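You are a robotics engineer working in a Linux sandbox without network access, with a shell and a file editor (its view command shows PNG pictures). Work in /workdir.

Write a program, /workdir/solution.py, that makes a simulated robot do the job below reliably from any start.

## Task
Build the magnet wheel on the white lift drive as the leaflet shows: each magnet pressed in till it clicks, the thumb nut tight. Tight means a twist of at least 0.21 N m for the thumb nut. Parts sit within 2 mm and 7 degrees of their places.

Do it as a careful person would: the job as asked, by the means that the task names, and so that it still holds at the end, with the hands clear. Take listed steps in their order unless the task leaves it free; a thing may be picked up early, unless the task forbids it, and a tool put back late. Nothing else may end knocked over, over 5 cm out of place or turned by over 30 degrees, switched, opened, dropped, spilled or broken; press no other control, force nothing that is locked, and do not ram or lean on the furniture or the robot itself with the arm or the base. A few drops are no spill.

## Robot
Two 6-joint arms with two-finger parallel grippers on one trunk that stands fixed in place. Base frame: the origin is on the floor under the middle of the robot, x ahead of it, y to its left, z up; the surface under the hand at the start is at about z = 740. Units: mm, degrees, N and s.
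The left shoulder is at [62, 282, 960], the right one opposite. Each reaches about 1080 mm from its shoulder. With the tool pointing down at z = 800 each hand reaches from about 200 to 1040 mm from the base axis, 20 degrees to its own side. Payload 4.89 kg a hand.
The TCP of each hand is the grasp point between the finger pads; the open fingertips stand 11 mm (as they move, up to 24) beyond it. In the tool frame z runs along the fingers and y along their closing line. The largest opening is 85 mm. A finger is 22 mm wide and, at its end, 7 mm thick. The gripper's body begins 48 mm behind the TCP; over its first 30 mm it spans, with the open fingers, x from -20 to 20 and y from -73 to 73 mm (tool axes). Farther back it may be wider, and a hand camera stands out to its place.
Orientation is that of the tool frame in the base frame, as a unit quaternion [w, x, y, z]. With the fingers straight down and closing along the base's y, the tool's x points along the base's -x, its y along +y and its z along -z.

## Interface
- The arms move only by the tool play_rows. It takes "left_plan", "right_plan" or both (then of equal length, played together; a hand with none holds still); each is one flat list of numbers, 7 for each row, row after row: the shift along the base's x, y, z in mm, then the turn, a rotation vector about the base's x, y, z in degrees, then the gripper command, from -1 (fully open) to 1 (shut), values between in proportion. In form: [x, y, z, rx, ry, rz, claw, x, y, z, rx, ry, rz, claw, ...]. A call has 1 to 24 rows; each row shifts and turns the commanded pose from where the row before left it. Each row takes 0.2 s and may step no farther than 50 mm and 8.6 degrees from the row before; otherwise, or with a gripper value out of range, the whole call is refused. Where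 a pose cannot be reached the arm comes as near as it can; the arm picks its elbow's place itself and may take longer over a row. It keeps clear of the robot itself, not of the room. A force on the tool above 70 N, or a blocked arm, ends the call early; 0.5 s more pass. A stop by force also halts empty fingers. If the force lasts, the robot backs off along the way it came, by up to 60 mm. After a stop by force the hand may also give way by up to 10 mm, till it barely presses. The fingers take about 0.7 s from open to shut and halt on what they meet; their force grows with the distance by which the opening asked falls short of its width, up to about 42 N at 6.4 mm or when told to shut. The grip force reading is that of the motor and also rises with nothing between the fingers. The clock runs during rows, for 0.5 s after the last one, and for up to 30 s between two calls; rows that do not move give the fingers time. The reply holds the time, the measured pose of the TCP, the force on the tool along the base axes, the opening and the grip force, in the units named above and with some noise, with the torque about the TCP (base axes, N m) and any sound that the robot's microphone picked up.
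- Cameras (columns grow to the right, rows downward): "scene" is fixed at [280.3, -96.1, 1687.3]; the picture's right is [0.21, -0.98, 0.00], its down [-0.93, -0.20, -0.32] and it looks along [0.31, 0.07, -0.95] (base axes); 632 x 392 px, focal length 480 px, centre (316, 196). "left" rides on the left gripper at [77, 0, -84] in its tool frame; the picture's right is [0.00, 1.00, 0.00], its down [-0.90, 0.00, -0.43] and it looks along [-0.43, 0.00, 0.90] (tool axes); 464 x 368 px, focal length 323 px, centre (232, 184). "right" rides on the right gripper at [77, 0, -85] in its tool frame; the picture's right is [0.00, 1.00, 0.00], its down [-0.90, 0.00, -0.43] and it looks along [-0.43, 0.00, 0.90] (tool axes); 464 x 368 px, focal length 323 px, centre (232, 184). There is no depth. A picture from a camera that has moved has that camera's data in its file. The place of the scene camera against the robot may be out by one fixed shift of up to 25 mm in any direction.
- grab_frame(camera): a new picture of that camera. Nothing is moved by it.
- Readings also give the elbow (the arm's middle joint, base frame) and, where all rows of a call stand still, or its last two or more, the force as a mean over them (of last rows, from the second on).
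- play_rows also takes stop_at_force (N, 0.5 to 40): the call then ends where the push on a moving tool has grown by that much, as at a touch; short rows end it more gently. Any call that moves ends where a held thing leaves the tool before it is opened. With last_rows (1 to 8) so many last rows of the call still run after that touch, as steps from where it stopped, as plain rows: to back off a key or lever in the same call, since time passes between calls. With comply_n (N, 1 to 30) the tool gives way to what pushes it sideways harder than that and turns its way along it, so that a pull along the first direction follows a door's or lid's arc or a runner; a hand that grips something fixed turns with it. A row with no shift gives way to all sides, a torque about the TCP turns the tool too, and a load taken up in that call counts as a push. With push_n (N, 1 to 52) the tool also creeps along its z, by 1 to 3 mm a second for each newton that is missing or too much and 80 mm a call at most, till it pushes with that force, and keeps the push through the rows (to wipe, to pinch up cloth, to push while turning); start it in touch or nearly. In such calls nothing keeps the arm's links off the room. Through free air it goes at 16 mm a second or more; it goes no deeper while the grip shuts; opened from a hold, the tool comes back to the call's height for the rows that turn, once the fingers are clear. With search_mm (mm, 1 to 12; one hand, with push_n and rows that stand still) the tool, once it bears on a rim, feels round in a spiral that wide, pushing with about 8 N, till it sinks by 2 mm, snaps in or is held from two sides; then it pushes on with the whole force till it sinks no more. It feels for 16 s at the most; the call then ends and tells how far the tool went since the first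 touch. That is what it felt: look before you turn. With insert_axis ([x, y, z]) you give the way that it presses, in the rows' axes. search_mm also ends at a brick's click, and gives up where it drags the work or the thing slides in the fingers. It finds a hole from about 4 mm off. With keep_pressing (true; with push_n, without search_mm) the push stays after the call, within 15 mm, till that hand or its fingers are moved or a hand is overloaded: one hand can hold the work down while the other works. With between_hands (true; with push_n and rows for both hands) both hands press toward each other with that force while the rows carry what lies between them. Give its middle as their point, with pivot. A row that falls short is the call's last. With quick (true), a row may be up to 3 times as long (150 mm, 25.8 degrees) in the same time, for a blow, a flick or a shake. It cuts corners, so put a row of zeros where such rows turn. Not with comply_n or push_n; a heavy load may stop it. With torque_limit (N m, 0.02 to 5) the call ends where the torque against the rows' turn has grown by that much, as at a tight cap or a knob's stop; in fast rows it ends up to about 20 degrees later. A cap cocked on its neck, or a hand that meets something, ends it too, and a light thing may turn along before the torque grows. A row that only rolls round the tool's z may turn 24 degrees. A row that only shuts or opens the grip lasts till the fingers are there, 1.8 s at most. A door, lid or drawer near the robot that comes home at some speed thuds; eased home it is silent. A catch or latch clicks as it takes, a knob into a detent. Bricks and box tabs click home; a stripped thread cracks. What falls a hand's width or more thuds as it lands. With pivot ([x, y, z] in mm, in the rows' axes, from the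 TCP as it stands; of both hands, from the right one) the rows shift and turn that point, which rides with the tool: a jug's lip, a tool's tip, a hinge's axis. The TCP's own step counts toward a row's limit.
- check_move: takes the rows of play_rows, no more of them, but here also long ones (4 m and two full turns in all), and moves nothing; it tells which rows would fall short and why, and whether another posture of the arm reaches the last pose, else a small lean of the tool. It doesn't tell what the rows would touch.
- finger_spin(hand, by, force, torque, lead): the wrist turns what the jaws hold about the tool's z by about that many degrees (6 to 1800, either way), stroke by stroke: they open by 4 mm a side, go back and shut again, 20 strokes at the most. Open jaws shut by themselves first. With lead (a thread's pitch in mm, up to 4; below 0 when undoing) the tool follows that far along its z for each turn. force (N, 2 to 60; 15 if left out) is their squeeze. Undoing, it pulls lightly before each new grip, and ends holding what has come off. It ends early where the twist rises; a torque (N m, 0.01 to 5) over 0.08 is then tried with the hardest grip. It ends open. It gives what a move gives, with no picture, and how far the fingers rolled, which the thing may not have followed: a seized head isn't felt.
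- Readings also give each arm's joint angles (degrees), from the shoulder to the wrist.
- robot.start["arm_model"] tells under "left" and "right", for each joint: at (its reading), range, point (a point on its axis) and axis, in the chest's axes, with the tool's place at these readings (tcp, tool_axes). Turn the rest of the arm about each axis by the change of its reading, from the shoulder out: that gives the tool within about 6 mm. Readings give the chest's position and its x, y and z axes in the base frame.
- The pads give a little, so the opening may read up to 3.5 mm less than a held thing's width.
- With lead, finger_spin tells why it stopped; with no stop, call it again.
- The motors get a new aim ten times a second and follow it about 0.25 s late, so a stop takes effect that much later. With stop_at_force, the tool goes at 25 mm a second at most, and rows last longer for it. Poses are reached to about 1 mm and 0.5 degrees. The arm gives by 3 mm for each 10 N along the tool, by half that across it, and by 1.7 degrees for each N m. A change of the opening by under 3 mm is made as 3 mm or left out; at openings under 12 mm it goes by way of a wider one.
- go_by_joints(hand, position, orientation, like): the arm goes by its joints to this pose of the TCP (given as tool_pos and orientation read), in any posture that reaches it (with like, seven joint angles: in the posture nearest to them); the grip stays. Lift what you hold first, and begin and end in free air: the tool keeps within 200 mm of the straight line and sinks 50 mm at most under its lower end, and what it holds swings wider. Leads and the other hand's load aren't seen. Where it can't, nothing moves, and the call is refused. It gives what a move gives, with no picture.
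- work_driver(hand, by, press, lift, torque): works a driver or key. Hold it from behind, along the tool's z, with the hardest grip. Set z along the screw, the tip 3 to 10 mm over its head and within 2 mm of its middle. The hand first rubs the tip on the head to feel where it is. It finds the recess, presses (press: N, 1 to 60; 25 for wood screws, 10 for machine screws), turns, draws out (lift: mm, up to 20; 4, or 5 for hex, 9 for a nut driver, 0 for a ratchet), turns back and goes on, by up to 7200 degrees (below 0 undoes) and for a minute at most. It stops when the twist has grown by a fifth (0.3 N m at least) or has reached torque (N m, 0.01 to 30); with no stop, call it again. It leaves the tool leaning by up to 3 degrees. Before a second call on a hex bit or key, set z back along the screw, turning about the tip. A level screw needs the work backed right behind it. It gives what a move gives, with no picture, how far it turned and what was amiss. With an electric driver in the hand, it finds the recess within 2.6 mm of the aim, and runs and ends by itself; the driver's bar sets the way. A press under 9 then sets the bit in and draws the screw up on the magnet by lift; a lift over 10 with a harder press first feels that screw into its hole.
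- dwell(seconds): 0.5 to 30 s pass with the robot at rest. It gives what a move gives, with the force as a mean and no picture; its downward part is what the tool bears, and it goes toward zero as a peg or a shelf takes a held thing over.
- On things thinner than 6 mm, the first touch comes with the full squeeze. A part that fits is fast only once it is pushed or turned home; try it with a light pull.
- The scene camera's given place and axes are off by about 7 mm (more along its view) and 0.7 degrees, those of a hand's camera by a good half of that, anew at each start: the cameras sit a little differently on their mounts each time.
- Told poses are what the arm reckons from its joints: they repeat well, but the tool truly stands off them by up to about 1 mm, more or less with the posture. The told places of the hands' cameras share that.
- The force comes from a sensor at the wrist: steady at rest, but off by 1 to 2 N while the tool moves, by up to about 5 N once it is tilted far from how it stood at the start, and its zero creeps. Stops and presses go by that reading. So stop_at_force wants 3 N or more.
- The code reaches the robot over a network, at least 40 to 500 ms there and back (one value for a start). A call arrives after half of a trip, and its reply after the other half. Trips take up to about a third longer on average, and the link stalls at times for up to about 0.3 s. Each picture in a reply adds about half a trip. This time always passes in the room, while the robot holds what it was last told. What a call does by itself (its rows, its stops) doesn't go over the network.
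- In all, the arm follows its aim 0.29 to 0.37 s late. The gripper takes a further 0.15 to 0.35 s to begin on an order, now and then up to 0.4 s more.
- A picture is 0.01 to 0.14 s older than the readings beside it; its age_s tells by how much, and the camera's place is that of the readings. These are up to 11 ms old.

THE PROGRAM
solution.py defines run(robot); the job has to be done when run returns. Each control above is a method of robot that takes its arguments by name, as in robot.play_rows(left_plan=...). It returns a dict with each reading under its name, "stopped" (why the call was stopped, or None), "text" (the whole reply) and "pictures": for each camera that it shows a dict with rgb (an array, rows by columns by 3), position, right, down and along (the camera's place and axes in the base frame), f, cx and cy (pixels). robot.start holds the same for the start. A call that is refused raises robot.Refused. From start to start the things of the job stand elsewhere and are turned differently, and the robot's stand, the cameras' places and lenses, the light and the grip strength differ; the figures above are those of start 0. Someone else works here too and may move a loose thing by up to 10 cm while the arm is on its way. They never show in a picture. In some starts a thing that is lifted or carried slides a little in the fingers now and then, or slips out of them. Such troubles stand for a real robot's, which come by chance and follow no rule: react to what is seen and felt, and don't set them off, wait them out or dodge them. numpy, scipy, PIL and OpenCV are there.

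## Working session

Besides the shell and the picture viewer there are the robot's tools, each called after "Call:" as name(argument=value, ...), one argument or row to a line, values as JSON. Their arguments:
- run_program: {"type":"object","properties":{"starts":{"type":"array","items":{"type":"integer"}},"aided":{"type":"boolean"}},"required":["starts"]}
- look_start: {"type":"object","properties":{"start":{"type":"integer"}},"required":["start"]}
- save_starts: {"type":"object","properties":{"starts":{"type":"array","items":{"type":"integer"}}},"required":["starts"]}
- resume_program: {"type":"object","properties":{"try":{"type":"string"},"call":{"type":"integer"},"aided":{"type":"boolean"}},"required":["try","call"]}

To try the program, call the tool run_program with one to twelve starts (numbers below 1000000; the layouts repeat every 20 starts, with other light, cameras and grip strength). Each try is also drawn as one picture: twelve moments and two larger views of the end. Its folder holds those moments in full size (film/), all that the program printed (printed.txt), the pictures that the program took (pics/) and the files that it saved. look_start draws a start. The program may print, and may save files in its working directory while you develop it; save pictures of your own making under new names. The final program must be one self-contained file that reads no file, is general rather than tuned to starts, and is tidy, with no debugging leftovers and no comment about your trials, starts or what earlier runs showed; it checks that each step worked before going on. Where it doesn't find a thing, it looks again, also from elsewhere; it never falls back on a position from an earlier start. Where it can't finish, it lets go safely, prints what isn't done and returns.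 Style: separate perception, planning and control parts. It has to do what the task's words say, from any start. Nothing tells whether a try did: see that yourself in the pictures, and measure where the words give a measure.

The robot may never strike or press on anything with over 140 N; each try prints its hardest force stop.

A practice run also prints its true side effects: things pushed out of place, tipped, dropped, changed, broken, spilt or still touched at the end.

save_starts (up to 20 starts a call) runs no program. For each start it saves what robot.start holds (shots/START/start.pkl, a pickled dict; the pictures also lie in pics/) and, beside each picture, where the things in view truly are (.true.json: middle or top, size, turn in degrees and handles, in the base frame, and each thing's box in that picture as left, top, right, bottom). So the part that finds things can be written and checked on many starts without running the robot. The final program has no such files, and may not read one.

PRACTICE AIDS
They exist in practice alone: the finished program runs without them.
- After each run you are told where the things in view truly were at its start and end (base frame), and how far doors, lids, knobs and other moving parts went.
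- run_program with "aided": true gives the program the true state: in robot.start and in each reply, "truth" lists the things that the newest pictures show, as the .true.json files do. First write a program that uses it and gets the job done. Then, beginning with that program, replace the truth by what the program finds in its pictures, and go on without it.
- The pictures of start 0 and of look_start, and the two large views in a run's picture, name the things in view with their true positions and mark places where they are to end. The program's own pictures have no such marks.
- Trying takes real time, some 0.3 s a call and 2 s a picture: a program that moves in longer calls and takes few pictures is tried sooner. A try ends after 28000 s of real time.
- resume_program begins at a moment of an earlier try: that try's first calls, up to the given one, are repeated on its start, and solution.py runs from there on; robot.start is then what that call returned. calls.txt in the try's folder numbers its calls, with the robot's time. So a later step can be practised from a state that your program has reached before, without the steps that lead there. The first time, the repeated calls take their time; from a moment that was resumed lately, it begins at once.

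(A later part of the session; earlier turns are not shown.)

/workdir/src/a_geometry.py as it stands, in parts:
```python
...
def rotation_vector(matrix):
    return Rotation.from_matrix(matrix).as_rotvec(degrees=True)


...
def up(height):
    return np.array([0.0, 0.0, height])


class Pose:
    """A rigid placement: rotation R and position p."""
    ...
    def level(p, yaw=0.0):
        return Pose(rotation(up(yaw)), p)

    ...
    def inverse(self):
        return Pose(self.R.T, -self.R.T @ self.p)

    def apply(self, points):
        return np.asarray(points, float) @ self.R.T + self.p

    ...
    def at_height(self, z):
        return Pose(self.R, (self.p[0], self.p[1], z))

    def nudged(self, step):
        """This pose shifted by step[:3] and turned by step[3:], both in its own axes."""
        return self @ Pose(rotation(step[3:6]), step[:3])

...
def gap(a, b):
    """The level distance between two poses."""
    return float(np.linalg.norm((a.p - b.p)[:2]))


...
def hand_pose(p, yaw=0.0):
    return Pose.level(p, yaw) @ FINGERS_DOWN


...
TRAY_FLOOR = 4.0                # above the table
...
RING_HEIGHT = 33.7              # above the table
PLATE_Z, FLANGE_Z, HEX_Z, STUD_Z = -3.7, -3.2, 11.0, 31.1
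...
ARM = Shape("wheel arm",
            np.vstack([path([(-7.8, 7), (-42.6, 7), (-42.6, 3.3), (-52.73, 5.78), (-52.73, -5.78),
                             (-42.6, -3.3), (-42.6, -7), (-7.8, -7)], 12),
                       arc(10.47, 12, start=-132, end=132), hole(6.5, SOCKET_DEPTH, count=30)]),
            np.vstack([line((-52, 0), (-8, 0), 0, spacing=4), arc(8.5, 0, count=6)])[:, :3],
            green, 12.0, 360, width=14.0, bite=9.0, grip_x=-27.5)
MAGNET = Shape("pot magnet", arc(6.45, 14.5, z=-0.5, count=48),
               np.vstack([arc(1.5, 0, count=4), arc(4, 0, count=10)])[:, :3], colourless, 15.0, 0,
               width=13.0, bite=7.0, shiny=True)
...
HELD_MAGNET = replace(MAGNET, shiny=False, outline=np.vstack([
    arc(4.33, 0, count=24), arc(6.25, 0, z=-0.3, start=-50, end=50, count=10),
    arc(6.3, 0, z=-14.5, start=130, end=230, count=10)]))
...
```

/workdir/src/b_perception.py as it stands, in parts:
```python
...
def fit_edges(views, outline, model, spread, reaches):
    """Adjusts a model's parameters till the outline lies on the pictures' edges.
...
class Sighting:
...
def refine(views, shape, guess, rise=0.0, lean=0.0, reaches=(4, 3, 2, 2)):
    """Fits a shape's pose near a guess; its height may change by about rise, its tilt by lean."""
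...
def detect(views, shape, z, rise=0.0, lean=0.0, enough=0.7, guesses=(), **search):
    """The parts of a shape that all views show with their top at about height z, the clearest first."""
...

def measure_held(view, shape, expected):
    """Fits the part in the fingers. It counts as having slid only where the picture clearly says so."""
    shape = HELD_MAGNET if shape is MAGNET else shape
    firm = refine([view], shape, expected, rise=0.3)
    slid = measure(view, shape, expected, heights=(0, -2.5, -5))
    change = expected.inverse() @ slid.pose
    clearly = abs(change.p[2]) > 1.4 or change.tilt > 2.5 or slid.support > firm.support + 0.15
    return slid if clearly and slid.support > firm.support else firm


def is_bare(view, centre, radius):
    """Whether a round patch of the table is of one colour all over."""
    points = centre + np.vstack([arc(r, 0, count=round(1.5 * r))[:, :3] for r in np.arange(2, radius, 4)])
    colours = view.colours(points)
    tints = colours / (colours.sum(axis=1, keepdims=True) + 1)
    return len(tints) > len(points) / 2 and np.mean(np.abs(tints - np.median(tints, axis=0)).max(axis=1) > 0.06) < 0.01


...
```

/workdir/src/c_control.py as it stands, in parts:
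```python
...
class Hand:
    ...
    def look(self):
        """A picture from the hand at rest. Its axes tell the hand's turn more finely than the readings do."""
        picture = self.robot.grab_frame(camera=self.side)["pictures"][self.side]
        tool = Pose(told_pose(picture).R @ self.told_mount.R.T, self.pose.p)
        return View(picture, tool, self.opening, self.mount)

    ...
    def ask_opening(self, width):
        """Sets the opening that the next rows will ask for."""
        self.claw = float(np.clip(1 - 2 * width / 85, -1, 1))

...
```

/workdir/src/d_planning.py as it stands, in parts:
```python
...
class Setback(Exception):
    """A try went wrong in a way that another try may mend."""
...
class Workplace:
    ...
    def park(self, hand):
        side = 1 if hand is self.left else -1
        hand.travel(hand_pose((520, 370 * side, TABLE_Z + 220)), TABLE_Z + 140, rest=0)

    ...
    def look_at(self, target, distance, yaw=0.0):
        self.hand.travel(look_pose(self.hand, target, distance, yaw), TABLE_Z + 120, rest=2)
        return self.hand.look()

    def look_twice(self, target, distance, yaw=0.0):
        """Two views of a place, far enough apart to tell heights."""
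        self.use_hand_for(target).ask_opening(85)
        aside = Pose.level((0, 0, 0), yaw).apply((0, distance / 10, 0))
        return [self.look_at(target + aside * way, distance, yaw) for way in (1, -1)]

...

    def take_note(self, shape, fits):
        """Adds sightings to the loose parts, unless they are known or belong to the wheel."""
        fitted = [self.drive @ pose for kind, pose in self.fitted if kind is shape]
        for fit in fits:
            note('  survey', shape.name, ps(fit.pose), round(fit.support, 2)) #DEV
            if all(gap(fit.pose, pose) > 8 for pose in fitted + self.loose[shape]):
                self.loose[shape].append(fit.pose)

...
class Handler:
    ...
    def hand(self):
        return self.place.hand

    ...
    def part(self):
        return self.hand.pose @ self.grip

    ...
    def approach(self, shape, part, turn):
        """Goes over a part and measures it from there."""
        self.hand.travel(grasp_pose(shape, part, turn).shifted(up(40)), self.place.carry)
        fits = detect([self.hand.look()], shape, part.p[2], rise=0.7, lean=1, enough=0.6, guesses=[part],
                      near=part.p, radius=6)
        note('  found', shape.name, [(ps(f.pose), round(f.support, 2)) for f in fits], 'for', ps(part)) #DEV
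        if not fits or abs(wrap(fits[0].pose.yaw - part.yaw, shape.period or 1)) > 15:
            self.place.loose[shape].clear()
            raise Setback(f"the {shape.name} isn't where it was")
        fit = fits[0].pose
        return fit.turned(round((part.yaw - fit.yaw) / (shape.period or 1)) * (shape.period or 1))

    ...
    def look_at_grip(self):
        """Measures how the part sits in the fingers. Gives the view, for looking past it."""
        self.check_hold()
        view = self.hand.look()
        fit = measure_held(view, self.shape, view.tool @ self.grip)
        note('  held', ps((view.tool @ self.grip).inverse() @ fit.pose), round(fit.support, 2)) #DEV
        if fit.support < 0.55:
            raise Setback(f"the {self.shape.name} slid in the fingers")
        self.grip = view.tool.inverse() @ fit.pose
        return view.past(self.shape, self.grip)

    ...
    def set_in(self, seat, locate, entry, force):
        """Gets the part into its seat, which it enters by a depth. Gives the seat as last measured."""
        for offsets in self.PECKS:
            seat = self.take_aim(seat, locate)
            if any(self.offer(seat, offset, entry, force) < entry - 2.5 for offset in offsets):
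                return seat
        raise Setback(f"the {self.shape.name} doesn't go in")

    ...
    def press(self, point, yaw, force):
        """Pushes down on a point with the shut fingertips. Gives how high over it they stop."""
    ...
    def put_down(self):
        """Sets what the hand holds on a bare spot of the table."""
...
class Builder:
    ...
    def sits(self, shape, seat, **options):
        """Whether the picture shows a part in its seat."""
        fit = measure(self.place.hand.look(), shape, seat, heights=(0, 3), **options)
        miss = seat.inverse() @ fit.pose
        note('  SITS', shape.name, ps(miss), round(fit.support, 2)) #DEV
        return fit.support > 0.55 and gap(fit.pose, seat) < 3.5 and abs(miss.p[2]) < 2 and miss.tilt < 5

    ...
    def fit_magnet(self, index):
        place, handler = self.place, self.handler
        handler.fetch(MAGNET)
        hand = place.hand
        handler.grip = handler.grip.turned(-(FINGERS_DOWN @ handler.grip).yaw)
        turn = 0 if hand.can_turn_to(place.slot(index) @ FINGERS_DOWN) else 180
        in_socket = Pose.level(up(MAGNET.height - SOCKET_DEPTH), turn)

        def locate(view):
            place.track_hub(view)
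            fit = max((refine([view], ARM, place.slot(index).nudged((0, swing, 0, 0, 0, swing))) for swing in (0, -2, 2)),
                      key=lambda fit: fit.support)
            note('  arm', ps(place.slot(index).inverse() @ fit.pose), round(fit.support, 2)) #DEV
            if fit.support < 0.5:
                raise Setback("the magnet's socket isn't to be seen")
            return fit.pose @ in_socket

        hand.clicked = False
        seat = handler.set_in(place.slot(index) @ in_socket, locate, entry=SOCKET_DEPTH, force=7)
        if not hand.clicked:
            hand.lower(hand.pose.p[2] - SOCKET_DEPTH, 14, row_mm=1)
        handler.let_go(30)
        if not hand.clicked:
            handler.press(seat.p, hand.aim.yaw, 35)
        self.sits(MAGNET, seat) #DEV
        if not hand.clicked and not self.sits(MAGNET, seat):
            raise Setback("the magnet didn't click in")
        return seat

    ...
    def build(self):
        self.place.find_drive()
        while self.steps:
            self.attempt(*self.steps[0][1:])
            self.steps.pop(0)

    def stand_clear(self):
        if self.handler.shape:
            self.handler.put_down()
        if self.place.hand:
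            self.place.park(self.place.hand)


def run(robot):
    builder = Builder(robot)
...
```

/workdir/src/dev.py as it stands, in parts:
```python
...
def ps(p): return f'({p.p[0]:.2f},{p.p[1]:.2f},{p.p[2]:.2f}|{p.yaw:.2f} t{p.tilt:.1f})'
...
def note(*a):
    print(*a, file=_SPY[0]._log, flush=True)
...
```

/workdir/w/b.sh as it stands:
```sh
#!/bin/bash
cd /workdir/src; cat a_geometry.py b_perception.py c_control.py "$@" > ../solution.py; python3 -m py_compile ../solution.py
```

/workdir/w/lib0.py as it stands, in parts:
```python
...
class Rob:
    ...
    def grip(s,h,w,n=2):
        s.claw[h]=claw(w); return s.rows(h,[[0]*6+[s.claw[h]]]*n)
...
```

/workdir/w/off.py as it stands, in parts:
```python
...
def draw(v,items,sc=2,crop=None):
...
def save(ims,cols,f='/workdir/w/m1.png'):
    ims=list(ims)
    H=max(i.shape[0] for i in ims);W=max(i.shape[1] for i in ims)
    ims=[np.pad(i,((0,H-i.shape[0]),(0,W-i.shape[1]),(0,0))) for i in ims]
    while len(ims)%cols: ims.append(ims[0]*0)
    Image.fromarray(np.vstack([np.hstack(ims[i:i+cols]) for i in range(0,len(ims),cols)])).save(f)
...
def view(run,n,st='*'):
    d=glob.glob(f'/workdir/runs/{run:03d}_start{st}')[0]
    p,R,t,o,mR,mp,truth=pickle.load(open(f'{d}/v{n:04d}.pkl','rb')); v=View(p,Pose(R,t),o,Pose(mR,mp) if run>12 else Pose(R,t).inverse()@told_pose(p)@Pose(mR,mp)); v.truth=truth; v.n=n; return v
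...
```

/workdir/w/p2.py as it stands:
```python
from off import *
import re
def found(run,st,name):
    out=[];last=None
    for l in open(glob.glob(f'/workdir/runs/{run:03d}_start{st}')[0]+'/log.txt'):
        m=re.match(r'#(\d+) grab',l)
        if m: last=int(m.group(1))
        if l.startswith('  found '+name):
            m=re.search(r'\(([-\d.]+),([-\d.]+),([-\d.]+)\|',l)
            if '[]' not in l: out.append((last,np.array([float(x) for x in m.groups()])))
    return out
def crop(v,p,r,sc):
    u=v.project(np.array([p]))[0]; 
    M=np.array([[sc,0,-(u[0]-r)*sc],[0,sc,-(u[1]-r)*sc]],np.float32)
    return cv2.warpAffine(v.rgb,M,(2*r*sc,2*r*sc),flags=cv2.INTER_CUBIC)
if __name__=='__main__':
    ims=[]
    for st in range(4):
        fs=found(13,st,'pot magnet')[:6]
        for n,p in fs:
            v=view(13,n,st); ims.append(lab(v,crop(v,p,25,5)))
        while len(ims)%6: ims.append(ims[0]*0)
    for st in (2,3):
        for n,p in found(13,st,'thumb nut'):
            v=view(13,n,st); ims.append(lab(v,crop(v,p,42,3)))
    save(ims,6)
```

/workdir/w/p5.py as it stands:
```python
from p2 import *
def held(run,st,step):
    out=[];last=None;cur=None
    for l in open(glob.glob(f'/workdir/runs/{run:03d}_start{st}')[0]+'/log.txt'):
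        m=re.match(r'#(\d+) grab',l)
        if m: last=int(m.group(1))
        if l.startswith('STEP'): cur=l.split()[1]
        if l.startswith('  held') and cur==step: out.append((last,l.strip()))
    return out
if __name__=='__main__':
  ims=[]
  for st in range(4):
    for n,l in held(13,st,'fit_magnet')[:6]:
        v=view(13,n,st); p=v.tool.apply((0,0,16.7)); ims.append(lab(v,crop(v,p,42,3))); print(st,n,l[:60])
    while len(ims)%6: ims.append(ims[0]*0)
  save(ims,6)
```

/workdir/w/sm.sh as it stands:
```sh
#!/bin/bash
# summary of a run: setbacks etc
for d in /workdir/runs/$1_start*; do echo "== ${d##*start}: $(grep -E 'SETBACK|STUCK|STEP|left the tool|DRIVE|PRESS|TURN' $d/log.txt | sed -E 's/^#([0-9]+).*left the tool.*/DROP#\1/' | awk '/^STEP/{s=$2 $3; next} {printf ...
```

Call:
run_program(
  starts=[8,12,13,14],
)

```text
start 8: the program ran to its end; ended at 696 s after 270 calls; force stops 0; side effects: none; picture: runs/015_start8/film.png
truly, at the start (base frame, mm): lift drive middle [635.0, 26.0, 772.0], turned -95.0 degrees; wheel hub middle [660.0, -186.0, 751.0], turned -80.0 degrees; wheel arm middle [551.0, 318.0, 750.0], turned -89.0 degrees; wheel arm middle [546.0, 214.0, 750.0], turned 81.0 degrees; wheel arm middle [613.0, 315.0, 750.0], turned -99.0 degrees; wheel arm middle [608.0, 211.0, 750.0], turned 92.0 degrees; wheel arm middle [675.0, 312.0, 750.0], turned -85.0 degrees; wheel arm middle [669.0, 208.0, 750.0], turned 85.0 degrees; clamp disc middle [655.0, -262.0, 749.0], turned -94.0 degrees; pot magnet middle [545.0, -198.0, 751.0], turned 86.0 degrees; pot magnet middle [541.0, -248.0, 751.0], turned 86.0 degrees; pot magnet middle [538.0, -297.0, 751.0], turned 86.0 degrees; pot magnet middle [591.0, -201.0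, 751.0], turned 86.0 degrees; pot magnet middle [587.0, -251.0, 751.0], turned 86.0 degrees; pot magnet middle [583.0, -301.0, 751.0], turned 86.0 degrees; thumb nut middle [649.0, -330.0, 751.0], turned 86.0 degrees
truly, at the end (base frame, mm): lift drive middle [634.0, 27.0, 772.0], turned -96.0 degrees; wheel hub middle [640.0, 27.0, 778.0], turned -99.0 degrees; wheel arm middle [604.0, 56.0, 780.0], turned 141.0 degrees; wheel arm middle [634.0, -20.0, 780.0], turned -96.0 degrees; wheel arm middle [684.0, 45.0, 780.0], turned 23.0 degrees; wheel arm middle [677.0, -2.0, 780.0], turned -36.0 degrees; wheel arm middle [595.0, 9.0, 780.0], turned -159.0 degrees; wheel arm middle [647.0, 74.0, 780.0], turned 82.0 degrees; pot magnet middle [587.0, 69.0, 787.0], turned -133.0 degrees; arm tray middle [610.0, 263.0, 744.0], turned -93.0 degrees; magnet tray middle [605.0, -252.0, 744.0], turned -94.0 degrees; yellow t-shirt middle [674.0, -510.0, 776.0], its own corners (two of the hem, then the upper outer ends) [[670.0, -431.0, 745.0], [678.0, -503.0, 745.0], [576.0, -560.0, 745.0], [751.0, -455.0, 745.0]], the middle of its top edge [652.0, -594.0, 749.0], 21% lying open; shirt basket middle [665.0, -507.0, 785.0], turned -180.0 degrees
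Setback: the wheel arm isn't where it was.
The magnet wheel is built and its nut is tight.

start 12: the program ran to its end; ended at 669 s after 252 calls; force stops 0; side effects: none; picture: runs/015_start12/film.png
truly, at the start (base frame, mm): lift drive middle [606.0, 80.0, 772.0], turned 91.0 degrees; wheel hub middle [708.0, -109.0, 751.0], turned -74.0 degrees; wheel arm middle [593.0, 362.0, 750.0], turned -86.0 degrees; wheel arm middle [593.0, 258.0, 750.0], turned 84.0 degrees; wheel arm middle [655.0, 362.0, 750.0], turned -96.0 degrees; wheel arm middle [655.0, 258.0, 750.0], turned 95.0 degrees; wheel arm middle [717.0, 362.0, 750.0], turned -82.0 degrees; wheel arm middle [717.0, 258.0, 750.0], turned 88.0 degrees; clamp disc middle [711.0, -185.0, 749.0], turned -88.0 degrees; pot magnet middle [595.0, -133.0, 751.0], turned 92.0 degrees; pot magnet middle [596.0, -183.0, 751.0], turned 92.0 degrees; pot magnet middle [598.0, -233.0, 751.0], turned 92.0 degrees; pot magnet middle [641.0, -132.0, 751.0], turned 92.0 degrees; pot magnet middle [642.0, -182.0, 751.0], turned 92.0 degrees; pot magnet middle [644.0, -232.0, 751.0], turned 92.0 degrees; thumb nut middle [713.0, -253.0, 751.0], turned 92.0 degrees
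truly, at the end (base frame, mm): lift drive middle [605.0, 81.0, 772.0], turned 91.0 degrees; wheel hub middle [600.0, 80.0, 778.0], turned -91.0 degrees; wheel arm middle [599.0, 33.0, 780.0], turned -90.0 degrees; wheel arm middle [600.0, 128.0, 780.0], turned 90.0 degrees; wheel arm middle [558.0, 57.0, 780.0], turned -150.0 degrees; wheel arm middle [560.0, 104.0, 780.0], turned 150.0 degrees; wheel arm middle [641.0, 103.0, 780.0], turned 29.0 degrees; wheel arm middle [640.0, 56.0, 780.0], turned -30.0 degrees; clamp disc middle [600.0, 80.0, 791.0], turned -88.0 degrees; pot magnet middle [600.0, 149.0, 787.0], turned -177.0 degrees; pot magnet middle [540.0, 47.0, 787.0], turned 122.0 degrees; pot magnet middle [541.0, 115.0, 787.0], turned -118.0 degrees; pot magnet middle [600.0, 12.0, 787.0], turned 3.0 degrees; pot magnet middle [659.0, 113.0, 787.0], turned 121.0 degrees; thumb nut middle [599.0, 80.0, 803.0], turned 65.0 degrees; arm tray middle [655.0, 310.0, 744.0], turned -90.0 degrees
The magnet wheel is built and its nut is tight.

start 13: the program ran to its end; ended at 902 s after 314 calls; force stops 0; side effects: none; picture: runs/015_start13/film.png
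truly, at the start (base frame, mm): lift drive middle [727.0, 74.0, 772.0], turned -82.0 degrees; wheel hub middle [755.0, -105.0, 751.0], turned -76.0 degrees; wheel arm middle [643.0, 362.0, 750.0], turned -86.0 degrees; wheel arm middle [643.0, 258.0, 750.0], turned 84.0 degrees; wheel arm middle [705.0, 362.0, 750.0], turned -96.0 degrees; wheel arm middle [705.0, 258.0, 750.0], turned 95.0 degrees; wheel arm middle [767.0, 362.0, 750.0], turned -82.0 degrees; wheel arm middle [767.0, 258.0, 750.0], turned 88.0 degrees; clamp disc middle [755.0, -181.0, 749.0], turned -90.0 degrees; pot magnet middle [641.0, -125.0, 751.0], turned 90.0 degrees; pot magnet middle [641.0, -175.0, 751.0], turned 90.0 degrees; pot magnet middle [641.0, -225.0, 751.0], turned 90.0 degrees; pot magnet middle [687.0, -125.0, 751.0], turned 90.0 degrees; pot magnet middle [687.0, -175.0, 751.0], turned 90.0 degrees; pot magnet middle [687.0, -225.0, 751.0], turned 90.0 degrees; thumb nut middle [755.0, -249.0, 751.0], turned 90.0 degrees
truly, at the end (base frame, mm): lift drive middle [727.0, 75.0, 772.0], turned -82.0 degrees; wheel hub middle [733.0, 76.0, 778.0], turned -81.0 degrees; wheel arm middle [769.0, 105.0, 780.0], turned 39.0 degrees; wheel arm middle [739.0, 29.0, 780.0], turned -82.0 degrees; wheel arm middle [696.0, 47.0, 780.0], turned -142.0 degrees; wheel arm middle [776.0, 58.0, 780.0], turned -22.0 degrees; wheel arm middle [689.0, 92.0, 780.0], turned 159.0 degrees; wheel arm middle [726.0, 122.0, 780.0], turned 97.0 degrees; pot magnet middle [680.0, 34.0, 787.0], turned -52.0 degrees; pot magnet middle [669.0, 100.0, 787.0], turned -111.0 degrees; arm tray middle [705.0, 310.0, 744.0], turned -90.0 degrees; shirt basket middle [765.0, -455.0, 785.0], turned 180.0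 degrees; yellow t-shirt middle [774.0, -458.0, 776.0], its own corners (two of the hem, then the upper outer ends) [[770.0, -379.0, 745.0], [778.0, -451.0, 745.0], [676.0, -507.0, 745.0], [851.0, -403.0, 745.0]], the middle of its top edge [751.0, -542.0, 749.0], 20% lying open; magnet tray middle [705.0, -175.0, 744.0], turned -90.0 degrees
Setback: the wheel arm isn't where it was.
The magnet wheel is built and its nut is tight.

start 14: the program ran to its end; ended at 792 s after 300 calls; force stops 0; side effects: none; picture: runs/015_start14/film.png
truly, at the start (base frame, mm): lift drive middle [659.0, 64.0, 772.0], turned 165.0 degrees; wheel hub middle [748.0, -118.0, 751.0], turned -71.0 degrees; wheel arm middle [643.0, 362.0, 750.0], turned -86.0 degrees; wheel arm middle [643.0, 258.0, 750.0], turned 84.0 degrees; wheel arm middle [705.0, 362.0, 750.0], turned -96.0 degrees; wheel arm middle [705.0, 258.0, 750.0], turned 95.0 degrees; wheel arm middle [767.0, 362.0, 750.0], turned -82.0 degrees; wheel arm middle [767.0, 258.0, 750.0], turned 88.0 degrees; clamp disc middle [754.0, -193.0, 749.0], turned -85.0 degrees; pot magnet middle [636.0, -148.0, 751.0], turned 95.0 degrees; pot magnet middle [640.0, -197.0, 751.0], turned 95.0 degrees; pot magnet middle [645.0, -247.0, 751.0], turned 95.0 degrees; pot magnet middle [682.0, -144.0, 751.0], turned 95.0 degrees; pot magnet middle [686.0, -193.0, 751.0], turned 95.0 degrees; pot magnet middle [691.0, -243.0, 751.0], turned 95.0 degrees; thumb nut middle [761.0, -261.0, 751.0], turned 95.0 degrees
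truly, at the end (base frame, mm): lift drive middle [658.0, 65.0, 772.0], turned 165.0 degrees; wheel hub middle [657.0, 59.0, 778.0], turned -76.0 degrees; wheel arm middle [702.0, 46.0, 780.0], turned -15.0 degrees; wheel arm middle [611.0, 71.0, 780.0], turned 165.0 degrees; wheel arm middle [691.0, 91.0, 780.0], turned 43.0 degrees; wheel arm middle [668.0, 13.0, 780.0], turned -75.0 degrees; wheel arm middle [646.0, 105.0, 780.0], turned 102.0 degrees; wheel arm middle [623.0, 26.0, 780.0], turned -136.0 degrees; clamp disc middle [656.0, 59.0, 791.0], turned -85.0 degrees; pot magnet middle [591.0, 77.0, 787.0], turned -99.0 degrees; pot magnet middle [607.0, 12.0, 787.0], turned -40.0 degrees; pot magnet middle [674.0, -8.0, 787.0], turned 20.0 degrees; pot magnet middle [642.0, 126.0, 787.0], turned -162.0 degrees; pot magnet middle [723.0, 41.0, 787.0], turned 80.0 degrees; pot magnet middle [706.0, 106.0, 787.0], turned 139.0 degrees; thumb nut middle [656.0, 59.0, 803.0], turned 67.0 degrees
The magnet wheel is built and its nut is tight.
```

```bash
cd /workdir/w; ./sm.sh 015; python3 pk.py 15; cat > st.py <<'E'
import re,sys,glob,collections,numpy as np
np.set_printoptions(precision=2,suppress=True,linewidth=200)
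D=collections.defaultdict(list)
for run in sys.argv[1:]:
  for d in sorted(glob.glob(f'/workdir/runs/{int(run):03d}_*')):
    cur=''
    for l in open(d+'/log.txt'):
        if l.startswith('STEP'): cur=l.split()[1][4:]
        m=re.match(r'  (SITS|survey|found|held|ring|hub|arm|spin)\s?([a-zA-Z ]*)',l)
        if m:
            x=[float(a) for a in re.findall(r'-?\d+\.\d+',l)][:6]
            if len(x)==6 and '[]' not in l: D[m.group(1)+' '+(m.group(2).strip() or cur)].append(x)
for k in sorted(D):
    r=np.array(D[k]); c=[2,4,5] if k[:4] in('surv','foun') else [0,1,2,4,5]
    print(f'{k:18s} n{len(r):3d} min',r[:,c].min(0),'med',np.median(r[:,c],0),'max',r[:,c].max(0))
E
python3 st.py 15; python3 -c "
from PIL import Image
im=Image.open('/workdir/runs/015_start13/film.png'); print(im.size); w,h=im.size; im.crop((0,int(h*0.6),w,h)).save('/workdir/w/m1.png')"
```

```text
== 12: 
== 13: [arm(0)]   PRESS 0.4 [ 0.2 -0.4  1.3] False; [arm(4)] wheel arm isn't where it was; 
== 14: 
== 8: [arm(4)] wheel arm isn't where it was; [arm(4)]   PRESS 0.6 [ 0.7 -0.5  1.1] False; 
12 hub:1 arm:111121 magnet:113111 disc:1 nut:1
13 hub:1 arm:2217021 magnet:111241 disc:1 nut:1
14 hub:1 arm:12112[12] magnet:221212 disc:1 nut:1
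8 hub:1 arm:1111011 magnet:111113 disc:1 nut:1
arm 47 ok 24 end mean [0.19 0.08 0.33] std [0.46 0.32 1.95]
magnet 36 ok 24 end mean [0.15 0.01 0.27] std [0.38 0.24 0.46]
hub 4 ok 4 end mean [0.18 0.03 0.23] std [0.06 0.15 0.22]
SITS clamp disc    n  4 min [-0.78 -0.06  0.43  0.2   0.87] med [-0.42  0.27  1.02  0.5   0.89] max [0.57 0.94 1.7  0.7  0.91]
SITS pot magnet    n 24 min [-1.75 -0.79 -0.64  0.    0.44] med [-0.55 -0.1   1.25  0.    0.96] max [0.84 0.59 2.89 0.   1.  ]
SITS wheel arm     n 26 min [-1.07 -0.63 -2.01  0.1   0.64] med [ 0.08  0.01 -0.08  1.25  0.91] max [1.17 1.15 6.12 2.7  0.97]
SITS wheel hub     n  4 min [ 0.1  -0.15 -0.27  0.3   0.93] med [ 0.37 -0.06 -0.24  0.3   0.96] max [ 0.72  0.07 -0.15  0.3   0.97]
arm magnet         n 24 min [-0.18 -0.82  0.    0.    0.85] med [-0.    0.43  0.    0.    0.94] max [1.55 2.41 0.   0.   0.99]
found clamp disc   n  4 min [753.87   0.     0.95] med [754.55   0.1    1.  ] max [755.66   0.3    1.  ]
found pot magnet   n 24 min [758.56   0.     0.8 ] med [759.17   0.     1.  ] max [760.1   0.    1. ]
found thumb nut    n  4 min [757.99   0.3    0.95] med [758.52   0.5    0.97] max [759.06   1.1    0.98]
found wheel arm    n 24 min [753.03   0.2    0.94] med [755.76   0.55   1.  ] max [756.51   1.4    1.  ]
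found wheel hub    n  4 min [758.57   0.     1.  ] med [759.36   0.05   1.  ] max [760.09   0.2    1.  ]
held arm           n 27 min [-0.7  -0.52 -1.8   0.    0.73] med [ 0.12 -0.06  0.    0.    0.87] max [1.53 0.7  0.13 1.7  0.95]
held disc          n  4 min [-0.15 -0.27 -1.41  0.    0.78] med [ 0.1   0.06 -0.29  0.    0.86] max [0.64 0.47 0.07 1.   0.92]
held hub           n  4 min [-0.1  -0.1  -0.19  0.    0.81] med [ 0.1  -0.   -0.15  0.    0.91] max [0.28 0.3  0.04 0.   0.95]
held magnet        n 24 min [-0.79 -0.73 -0.12  0.    0.82] med [ 0.11 -0.08  0.05  0.    0.99] max [0.82 0.55 1.67 0.3  1.  ]
held nut           n  4 min [-0.29 -0.11 -0.16  0.    0.76] med [ 0.24  0.22 -0.05  0.    0.81] max [0.47 0.57 0.18 0.   0.89]
hub arm            n 27 min [-0.34 -0.35 11.8   0.    0.  ] med [-0.03  0.14 11.8   0.    0.94] max [ 0.29  0.27 11.8   0.    0.96]
hub magnet         n 24 min [-0.38 -0.29 11.8   0.    0.85] med [ 0.05 -0.03 11.8   0.    1.  ] max [ 0.4   0.76 11.8   0.    1.  ]
ring arm           n 27 min [-0.37 -0.72  0.    0.    0.72] med [-0.05 -0.11  0.    0.    0.85] max [0.64 0.47 0.   0.   1.  ]
ring disc          n  4 min [-0.26 -0.36  0.    0.    0.71] med [-0.12  0.18  0.    0.    0.76] max [0.34 0.27 0.   0.   0.79]
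ring hub           n  4 min [-0.36 -0.08  0.    0.    0.98] med [ 0.08 -0.01  0.    0.    0.99] max [0.26 0.08 0.   0.   1.  ]
ring magnet        n 24 min [-0.67 -0.33  0.    0.    0.51] med [-0.02  0.03  0.    0.    0.81] max [0.39 1.05 0.   0.   0.87]
ring nut           n  4 min [-0.17 -0.16  0.    0.    0.74] med [-0.04 -0.04  0.    0.    0.76] max [0.03 0.01 0.   0.   0.79]
spin False         n  8 min [-0.38 -0.55  1.18  0.6   0.88] med [-0.01  0.4   2.94  0.8   0.95] max [0.31 1.17 4.79 1.3  0.97]
spin True          n  4 min [-0.31 -0.09 -0.63  0.2   0.82] med [-0.04  0.59 -0.49  0.3   0.86] max [ 0.12  1.19 -0.03  0.3   0.92]
survey clamp disc  n  9 min [753.35   0.4    0.88] med [753.86   0.9    1.  ] max [755.91   6.7    1.  ]
survey pot magnet  n 47 min [757.41   0.     0.73] med [758.61   0.     0.97] max [759.48   0.     1.  ]
survey thumb nut   n  9 min [756.63   0.4    0.73] med [757.76   0.6    0.76] max [758.95   1.7    0.82]
survey wheel arm   n 50 min [752.33   0.2    0.71] med [756.17   1.2    0.93] max [793.42   8.2    1.  ]
survey wheel hub   n  4 min [758.24   0.4    0.91] med [759.33   0.85   0.99] max [760.12   1.4    1.  ]
(1280, 1000)
```

View /workdir/w/m1.png

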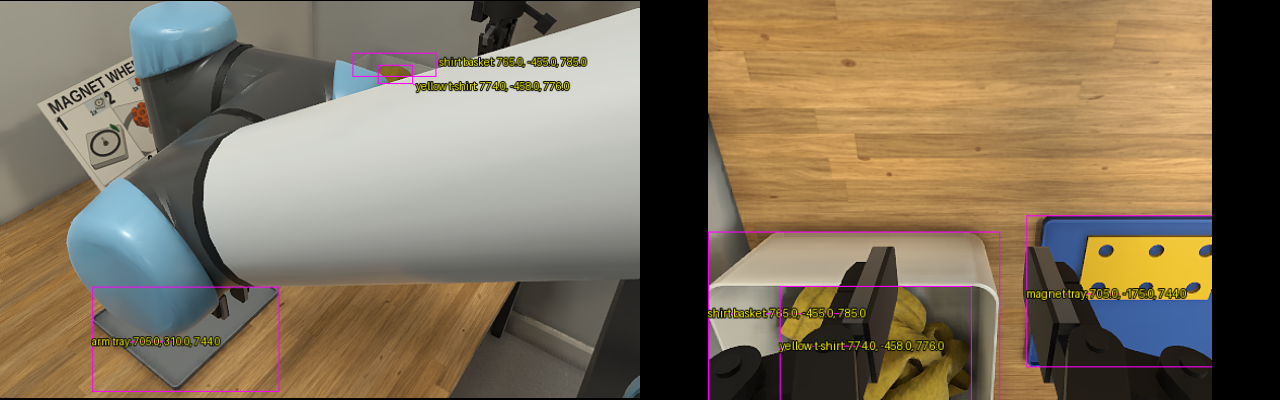

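```bash
cd /workdir/runs; f(){ awk -v p="$2" '/^STEP/{on=($0~p)} on' 015_start$1/log.txt | grep -E 'grab|PECK|held|hub|SITS|PRESS|found' | sed -E 's/ t0.0//g; s/wheel arm //; s/ False//' | cut -c1-130 | head -$3; echo; }; f 13 'arm \\(0' 12;  f 13 'arm \\(3' 14; f 14 'arm \\(5' 28; f 8 'arm \\(4' 30 | tail -9
```

```text
#65 grab left
#67 grab left
#69 grab left
  found [('(644.96,278.93,755.22|83.89 t0.8)', 1.0)] for (645.35,278.45,754.70|83.38 t1.6)
#75 grab left
  held (-0.12,0.19,0.11|-0.04) 0.86
  hub (0.02,0.03,11.80|-0.07) 0.94
  PECK (0, 0) (-0.62,-0.23,14.42|-0.14 t0.2) -> (-0.32,0.03,11.34|-0.14 t0.3)
  PECK (0.55, 0) (0.17,0.37,14.32|-0.14 t0.2) -> (0.34,0.55,-0.10|-0.14 t0.2)
#82 grab left
  SITS (1.17,0.46,-2.01|-0.40 t1.3) 0.86
  PRESS 0.4 [ 0.2 -0.4  1.3]

#119 grab left
  found [('(767.45,279.35,754.26|87.83 t0.9)', 1.0)] for (768.55,278.22,753.99|89.11 t1.4)
#124 grab left
  held (0.30,-0.32,-0.15|-0.14) 0.92
  hub (-0.10,0.03,11.80|2.19) 0.91
  PECK (0, 0) (-0.04,0.12,14.57|0.06) -> (0.17,-0.43,10.07|-0.10 t0.4)
  PECK (0.55, 0) (0.36,-0.19,14.66|-0.11 t0.2) -> (0.33,-0.69,10.28|-0.11 t0.1)
  PECK (-0.55, 0) (-0.40,0.59,14.18|0.38 t0.1) -> (0.40,-0.06,10.08|0.38 t0.1)
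  PECK (0, 0.55) (-0.22,0.73,14.68|-0.11 t0.1) -> (0.43,0.41,10.28|-0.11 t0.1)
  PECK (0, -0.55) (-0.25,-0.49,13.88|-0.11 t0.1) -> (0.27,-0.99,10.38|-0.11 t0.1)
#136 grab left
  held (0.09,-0.15,-0.16|-0.21) 0.94
  hub (0.14,0.26,11.80|0.75) 0.95
  PECK (0, 0) (-0.48,0.34,14.04|0.23 t0.3) -> (-0.40,0.23,10.14|0.23 t0.3)

#147 grab left
  found [('(770.08,341.68,756.45|-81.93 t0.2)', 1.0)] for (770.76,342.28,756.37|-82.19 t0.5)
#153 grab left
  held (1.26,-0.08,-1.44|0.01 t0.9) 0.92
  hub (0.15,0.27,11.80|-1.28) 0.95
  PECK (0, 0) (-0.21,-0.34,14.01|-0.03 t0.2) -> (-0.38,-0.61,10.11|-0.03 t0.2)
  PECK (0.55, 0) (0.02,0.21,14.53|-0.03 t0.3) -> (0.36,0.33,9.93|-0.03 t0.3)
  PECK (-0.55, 0) (-0.51,0.13,14.13|-0.03 t0.3) -> (-0.68,0.28,10.03|-0.03 t0.3)
  PECK (0, 0.55) (-0.50,0.15,13.97|-0.03 t0.2) -> (-0.55,0.08,10.23|-0.03 t0.1)
  PECK (0, -0.55) (0.10,-0.72,14.07|-0.03 t0.2) -> (0.13,-0.67,10.01|-0.10 t0.2)
#167 grab left
  held (0.04,0.02,-0.06|0.05) 0.92
  hub (-0.09,0.18,11.80|-1.00) 0.96
  PECK (0, 0) (0.56,0.40,14.29|0.06 t0.1) -> (0.32,0.04,9.91|0.06 t0.1)
  PECK (0.6, 0.6) (0.61,0.60,14.49|0.06 t0.1) -> (0.49,0.72,9.91|0.06 t0.1)
  PECK (-0.6, -0.6) (-0.48,-0.05,14.49|0.06 t0.1) -> (-0.68,-0.30,10.04|0.15)
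  PECK (-0.6, 0.6) (-0.51,0.38,14.04|0.15) -> (-0.39,0.45,10.04|0.15)
  PECK (0.6, -0.6) (0.36,-0.79,13.79|0.06 t0.1) -> (0.34,-0.68,9.81|0.06 t0.1)
#179 grab left
  held (-0.03,0.00,0.04|-0.01) 0.87
  hub (-0.08,0.16,11.80|-0.82) 0.96
  PECK (0, 0) (0.16,-0.16,14.25|-0.13 t0.2) -> (0.12,-0.23,9.92|-0.13 t0.1)
  PECK (1.3, 0) (0.78,-0.09,14.42|-0.13 t0.1) -> (0.85,0.49,-0.65|-0.13 t0.2)
#186 grab left
  SITS (-0.42,0.23,0.29|0.13 t0.8) 0.94

  held (1.53,-0.39,-1.68|-0.19 t1.7) 0.78
  hub (0.02,-0.05,11.80|-2.84) 0.92
  PECK (0, 0) (0.43,0.23,14.74|0.17 t0.4) -> (-0.18,-0.05,9.01|0.17 t0.1)
#144 grab left
  SITS (-0.96,-0.49,6.12|0.56 t1.8) 0.64
  PRESS 0.6 [ 0.7 -0.5  1.1]
#149 grab left
  SITS (-0.07,-0.48,0.24|-0.41 t0.2) 0.91
```

```bash
cd /workdir/w; cat > p9.py <<'E'
from p5 import *
ims=[]
for run,st,n in ((14,9,82),(14,7,111),(15,14,153)):
    v=view(run,n,st); best=None
    for turn in (0,180):
        exp=v.tool@(hand_pose((ARM.grip_x,0,23.7-9),turn)).inverse()
        for dz in (0,-2.5,-5):
          for dx in (0,-2.5,2.5):
            f=refine([v],ARM,exp.nudged((dx,0,dz,0,0,0)),rise=3,lean=4)
            if best is None or f.support>best[0].support: best=(f,exp,turn)
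    f,exp,turn=best; d=exp.inverse()@f.pose
    print(st,n,turn,'grip pt',d.apply((ARM.grip_x,0,0))-(ARM.grip_x,0,0),rotation_vector(d.R),f.support)
    ims.append(draw(v,[(ARM.outline,f.pose)],2,(150,100,320,368)))
save(ims,3)
E
python3 p9.py
```

```text
9 82 0 grip pt [-0.06  0.08 -1.31] [0.31 2.76 0.13] 1.0
7 111 180 grip pt [-0.71 -0.19 -1.38] [0.09 0.96 0.36] 0.9761904761904762
14 153 0 grip pt [ 0.74  0.19 -1.29] [ 0.05 -0.9  -0.03] 0.9365079365079365
```

View /workdir/w/m1.png

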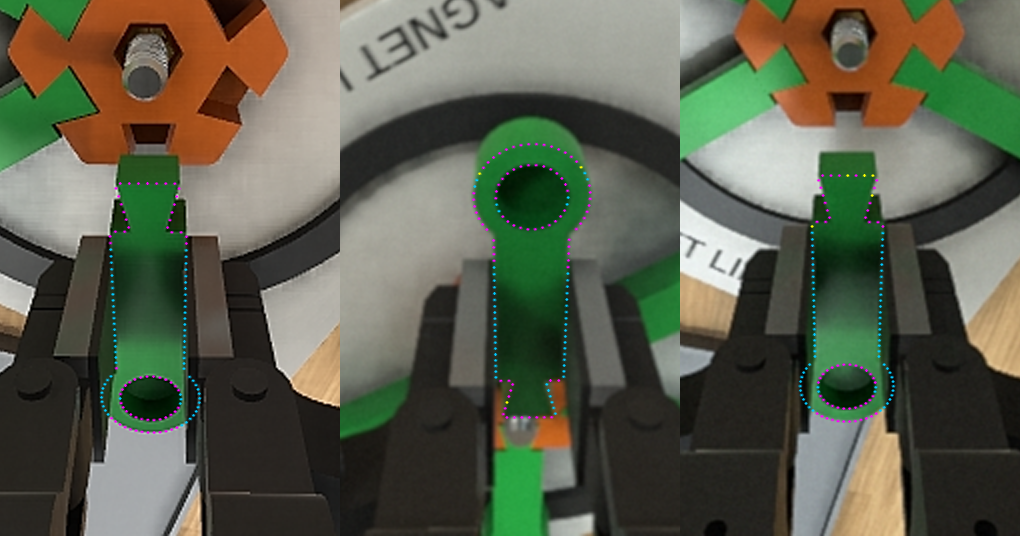

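```bash
cd /workdir/src; python3 - <<'E'
s=open('b_perception.py').read()
old=s[s.index("def measure_held"):s.index("def is_bare")]
new='''def measure_held(view, shape, grip):
    """Fits the pose, in the hand's axes, of the part that it holds.

    One picture says little about a shift along its line of sight, so the plainest account that
    fits is taken: the part sits as it was taken, it has sagged under its weight, or it has shifted.
    """
    outline = (HELD_MAGNET if shape is MAGNET else shape).outline
    pinch = Pose(p=up(grip.apply((shape.grip_x, 0, 0))[2] + 3))

    def fit(start, spread):
        def pose(x):
            return pinch.nudged(start + x) @ pinch.inverse() @ grip

        x, support = fit_edges([view], outline, lambda x, view: (view.camera, view.tool @ pose(x)),
                               spread, (4, 3, 2, 2))
        return start + x, Sighting(pose(x), support)

    _, best = fit(np.zeros(6), (1.5, 1.5, 0.2, 0, 0, 1.5))
    change, sagged = max((fit(np.array([0, 0, sag, 0, pitch, 0]), (0, 1.5, 2, 0, 3, 1.5))
                          for sag in (0, 2.5, 5) for pitch in (0, -5, 5)), key=lambda result: result[1].support)
    if (abs(change[2]) > 1.1 or abs(change[4]) > 1.8) and sagged.support > best.support - 0.03:
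        best = sagged
    _, shifted = fit(change, (3, 1.5, 2, 1, 3, 1.5))
    return shifted if shifted.support > best.support + 0.15 else best


'''
s=s.replace(old,new)
open('b_perception.py','w').write(s)

s=open('d_planning.py').read()
s=s.replace('''        fit = measure_held(view, self.shape, view.tool @ self.grip)
        note('  held', ps((view.tool @ self.grip).inverse() @ fit.pose), round(fit.support, 2)) #DEV''','''        fit = measure_held(view, self.shape, self.grip)
        note('  held', ps(self.grip.inverse() @ fit.pose), round(fit.support, 2)) #DEV''')
s=s.replace("self.grip = view.tool.inverse() @ fit.pose\n","self.grip = fit.pose\n")
s=s.replace("return [self.look_at(target + aside * way, distance, yaw) for way in (1, -1)]","return [self.look_at(target - aside * way, distance, yaw + 15 * way) for way in (-1, 1)]")
s=s.replace("< entry - 2.5 for offset","< entry / 2 for offset")
s=s.replace('''    def take_note(self, shape, fits):''','''    def resting(self, shape, pose):
        """A measured pose made exact where the part plainly lies flat on the table, a tray or the drive."""
        height = pose.p[2] - shape.height - self.table
        floor = 0.0 if height < 1.5 else TRAY_FLOOR if height < 15 else RING_HEIGHT + PLATE_Z
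        if pose.tilt > 4 or abs(height - floor) > 3:
            return pose
        return Pose.level(pose.p, pose.yaw).at_height(self.table + floor + shape.height)

    def take_note(self, shape, fits):''')
s=s.replace("self.loose[shape].append(fit.pose)","self.loose[shape].append(self.resting(shape, fit.pose))")
s=s.replace('''        fits = detect([self.hand.look()], shape, part.p[2], rise=0.7, lean=1, enough=0.6, guesses=[part],
                      near=part.p, radius=6)''','''        leaning = 2.0 if part.tilt > 0.1 else 0.0
        fits = detect([self.hand.look()], shape, part.p[2], rise=leaning, lean=leaning, enough=0.6,
                      guesses=[part], near=part.p, radius=6)''')
s=s.replace("gap(fit.pose, seat) < 3.5 and abs(miss.p[2]) < 2 and miss.tilt < 5","gap(fit.pose, seat) < 3 and -4 < miss.p[2] < 2 and miss.tilt < 5")
s=s.replace('''        if not hand.clicked:
            handler.press(seat.p, hand.aim.yaw, 35)
        self.sits(MAGNET, seat) #DEV
        if not hand.clicked and not self.sits(MAGNET, seat):
            raise Setback("the magnet didn't click in")
        return seat''','''        if not hand.clicked:
            short = handler.press(seat.p, hand.aim.yaw, 35)
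            if not hand.clicked and abs(short) > 1.2:
                raise Setback("the magnet didn't click in")
        return seat''')
s=s.replace('''            self.steps.pop(0)

    def stand_clear(self):
        if self.handler.shape:
            self.handler.put_down()
        if self.place.hand:
            self.place.park(self.place.hand)
''','''            self.steps.pop(0)

    def stand_clear(self):
        place = self.place
        if self.handler.shape:
            self.handler.put_down()
        if place.drive:
            place.hand.ask_opening(85)
            place.look_at(place.drive.p, 360)
''')
open('d_planning.py','w').write(s)
E
/workdir/w/b.sh d_planning.py dev.py; cd ../w; cat > p10.py <<'E'
from p5 import *
for run,st,n,sh,turn in ((14,9,82,ARM,0),(14,7,111,ARM,180),(15,14,153,ARM,0),(14,9,194,MAGNET,0),(14,9,82+0,ARM,0)):
    v=view(run,n,st); g=hand_pose((sh.grip_x,0,23.7-sh.bite),turn).inverse()
    t=time.time(); f=measure_held(v,sh,g); print(st,n,ps(g.inverse()@f.pose),f.support,time.time()-t)
E
python3 p10.py
```

```text
9 82 (0.11,0.13,-2.87|0.13 t2.6) 1.0 0.06354475021362305
7 111 (0.17,0.03,-0.11|0.27 t0.0) 0.8941176470588236 0.05323171615600586
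14 153 (-0.11,0.16,0.01|-0.09 t0.0) 0.9076923076923077 0.06428003311157227
9 194 (-0.03,0.18,-1.79|0.00 t0.6) 0.9545454545454546 0.042714834213256836
9 82 (0.11,0.13,-2.87|0.13 t2.6) 1.0 0.05313420295715332
```

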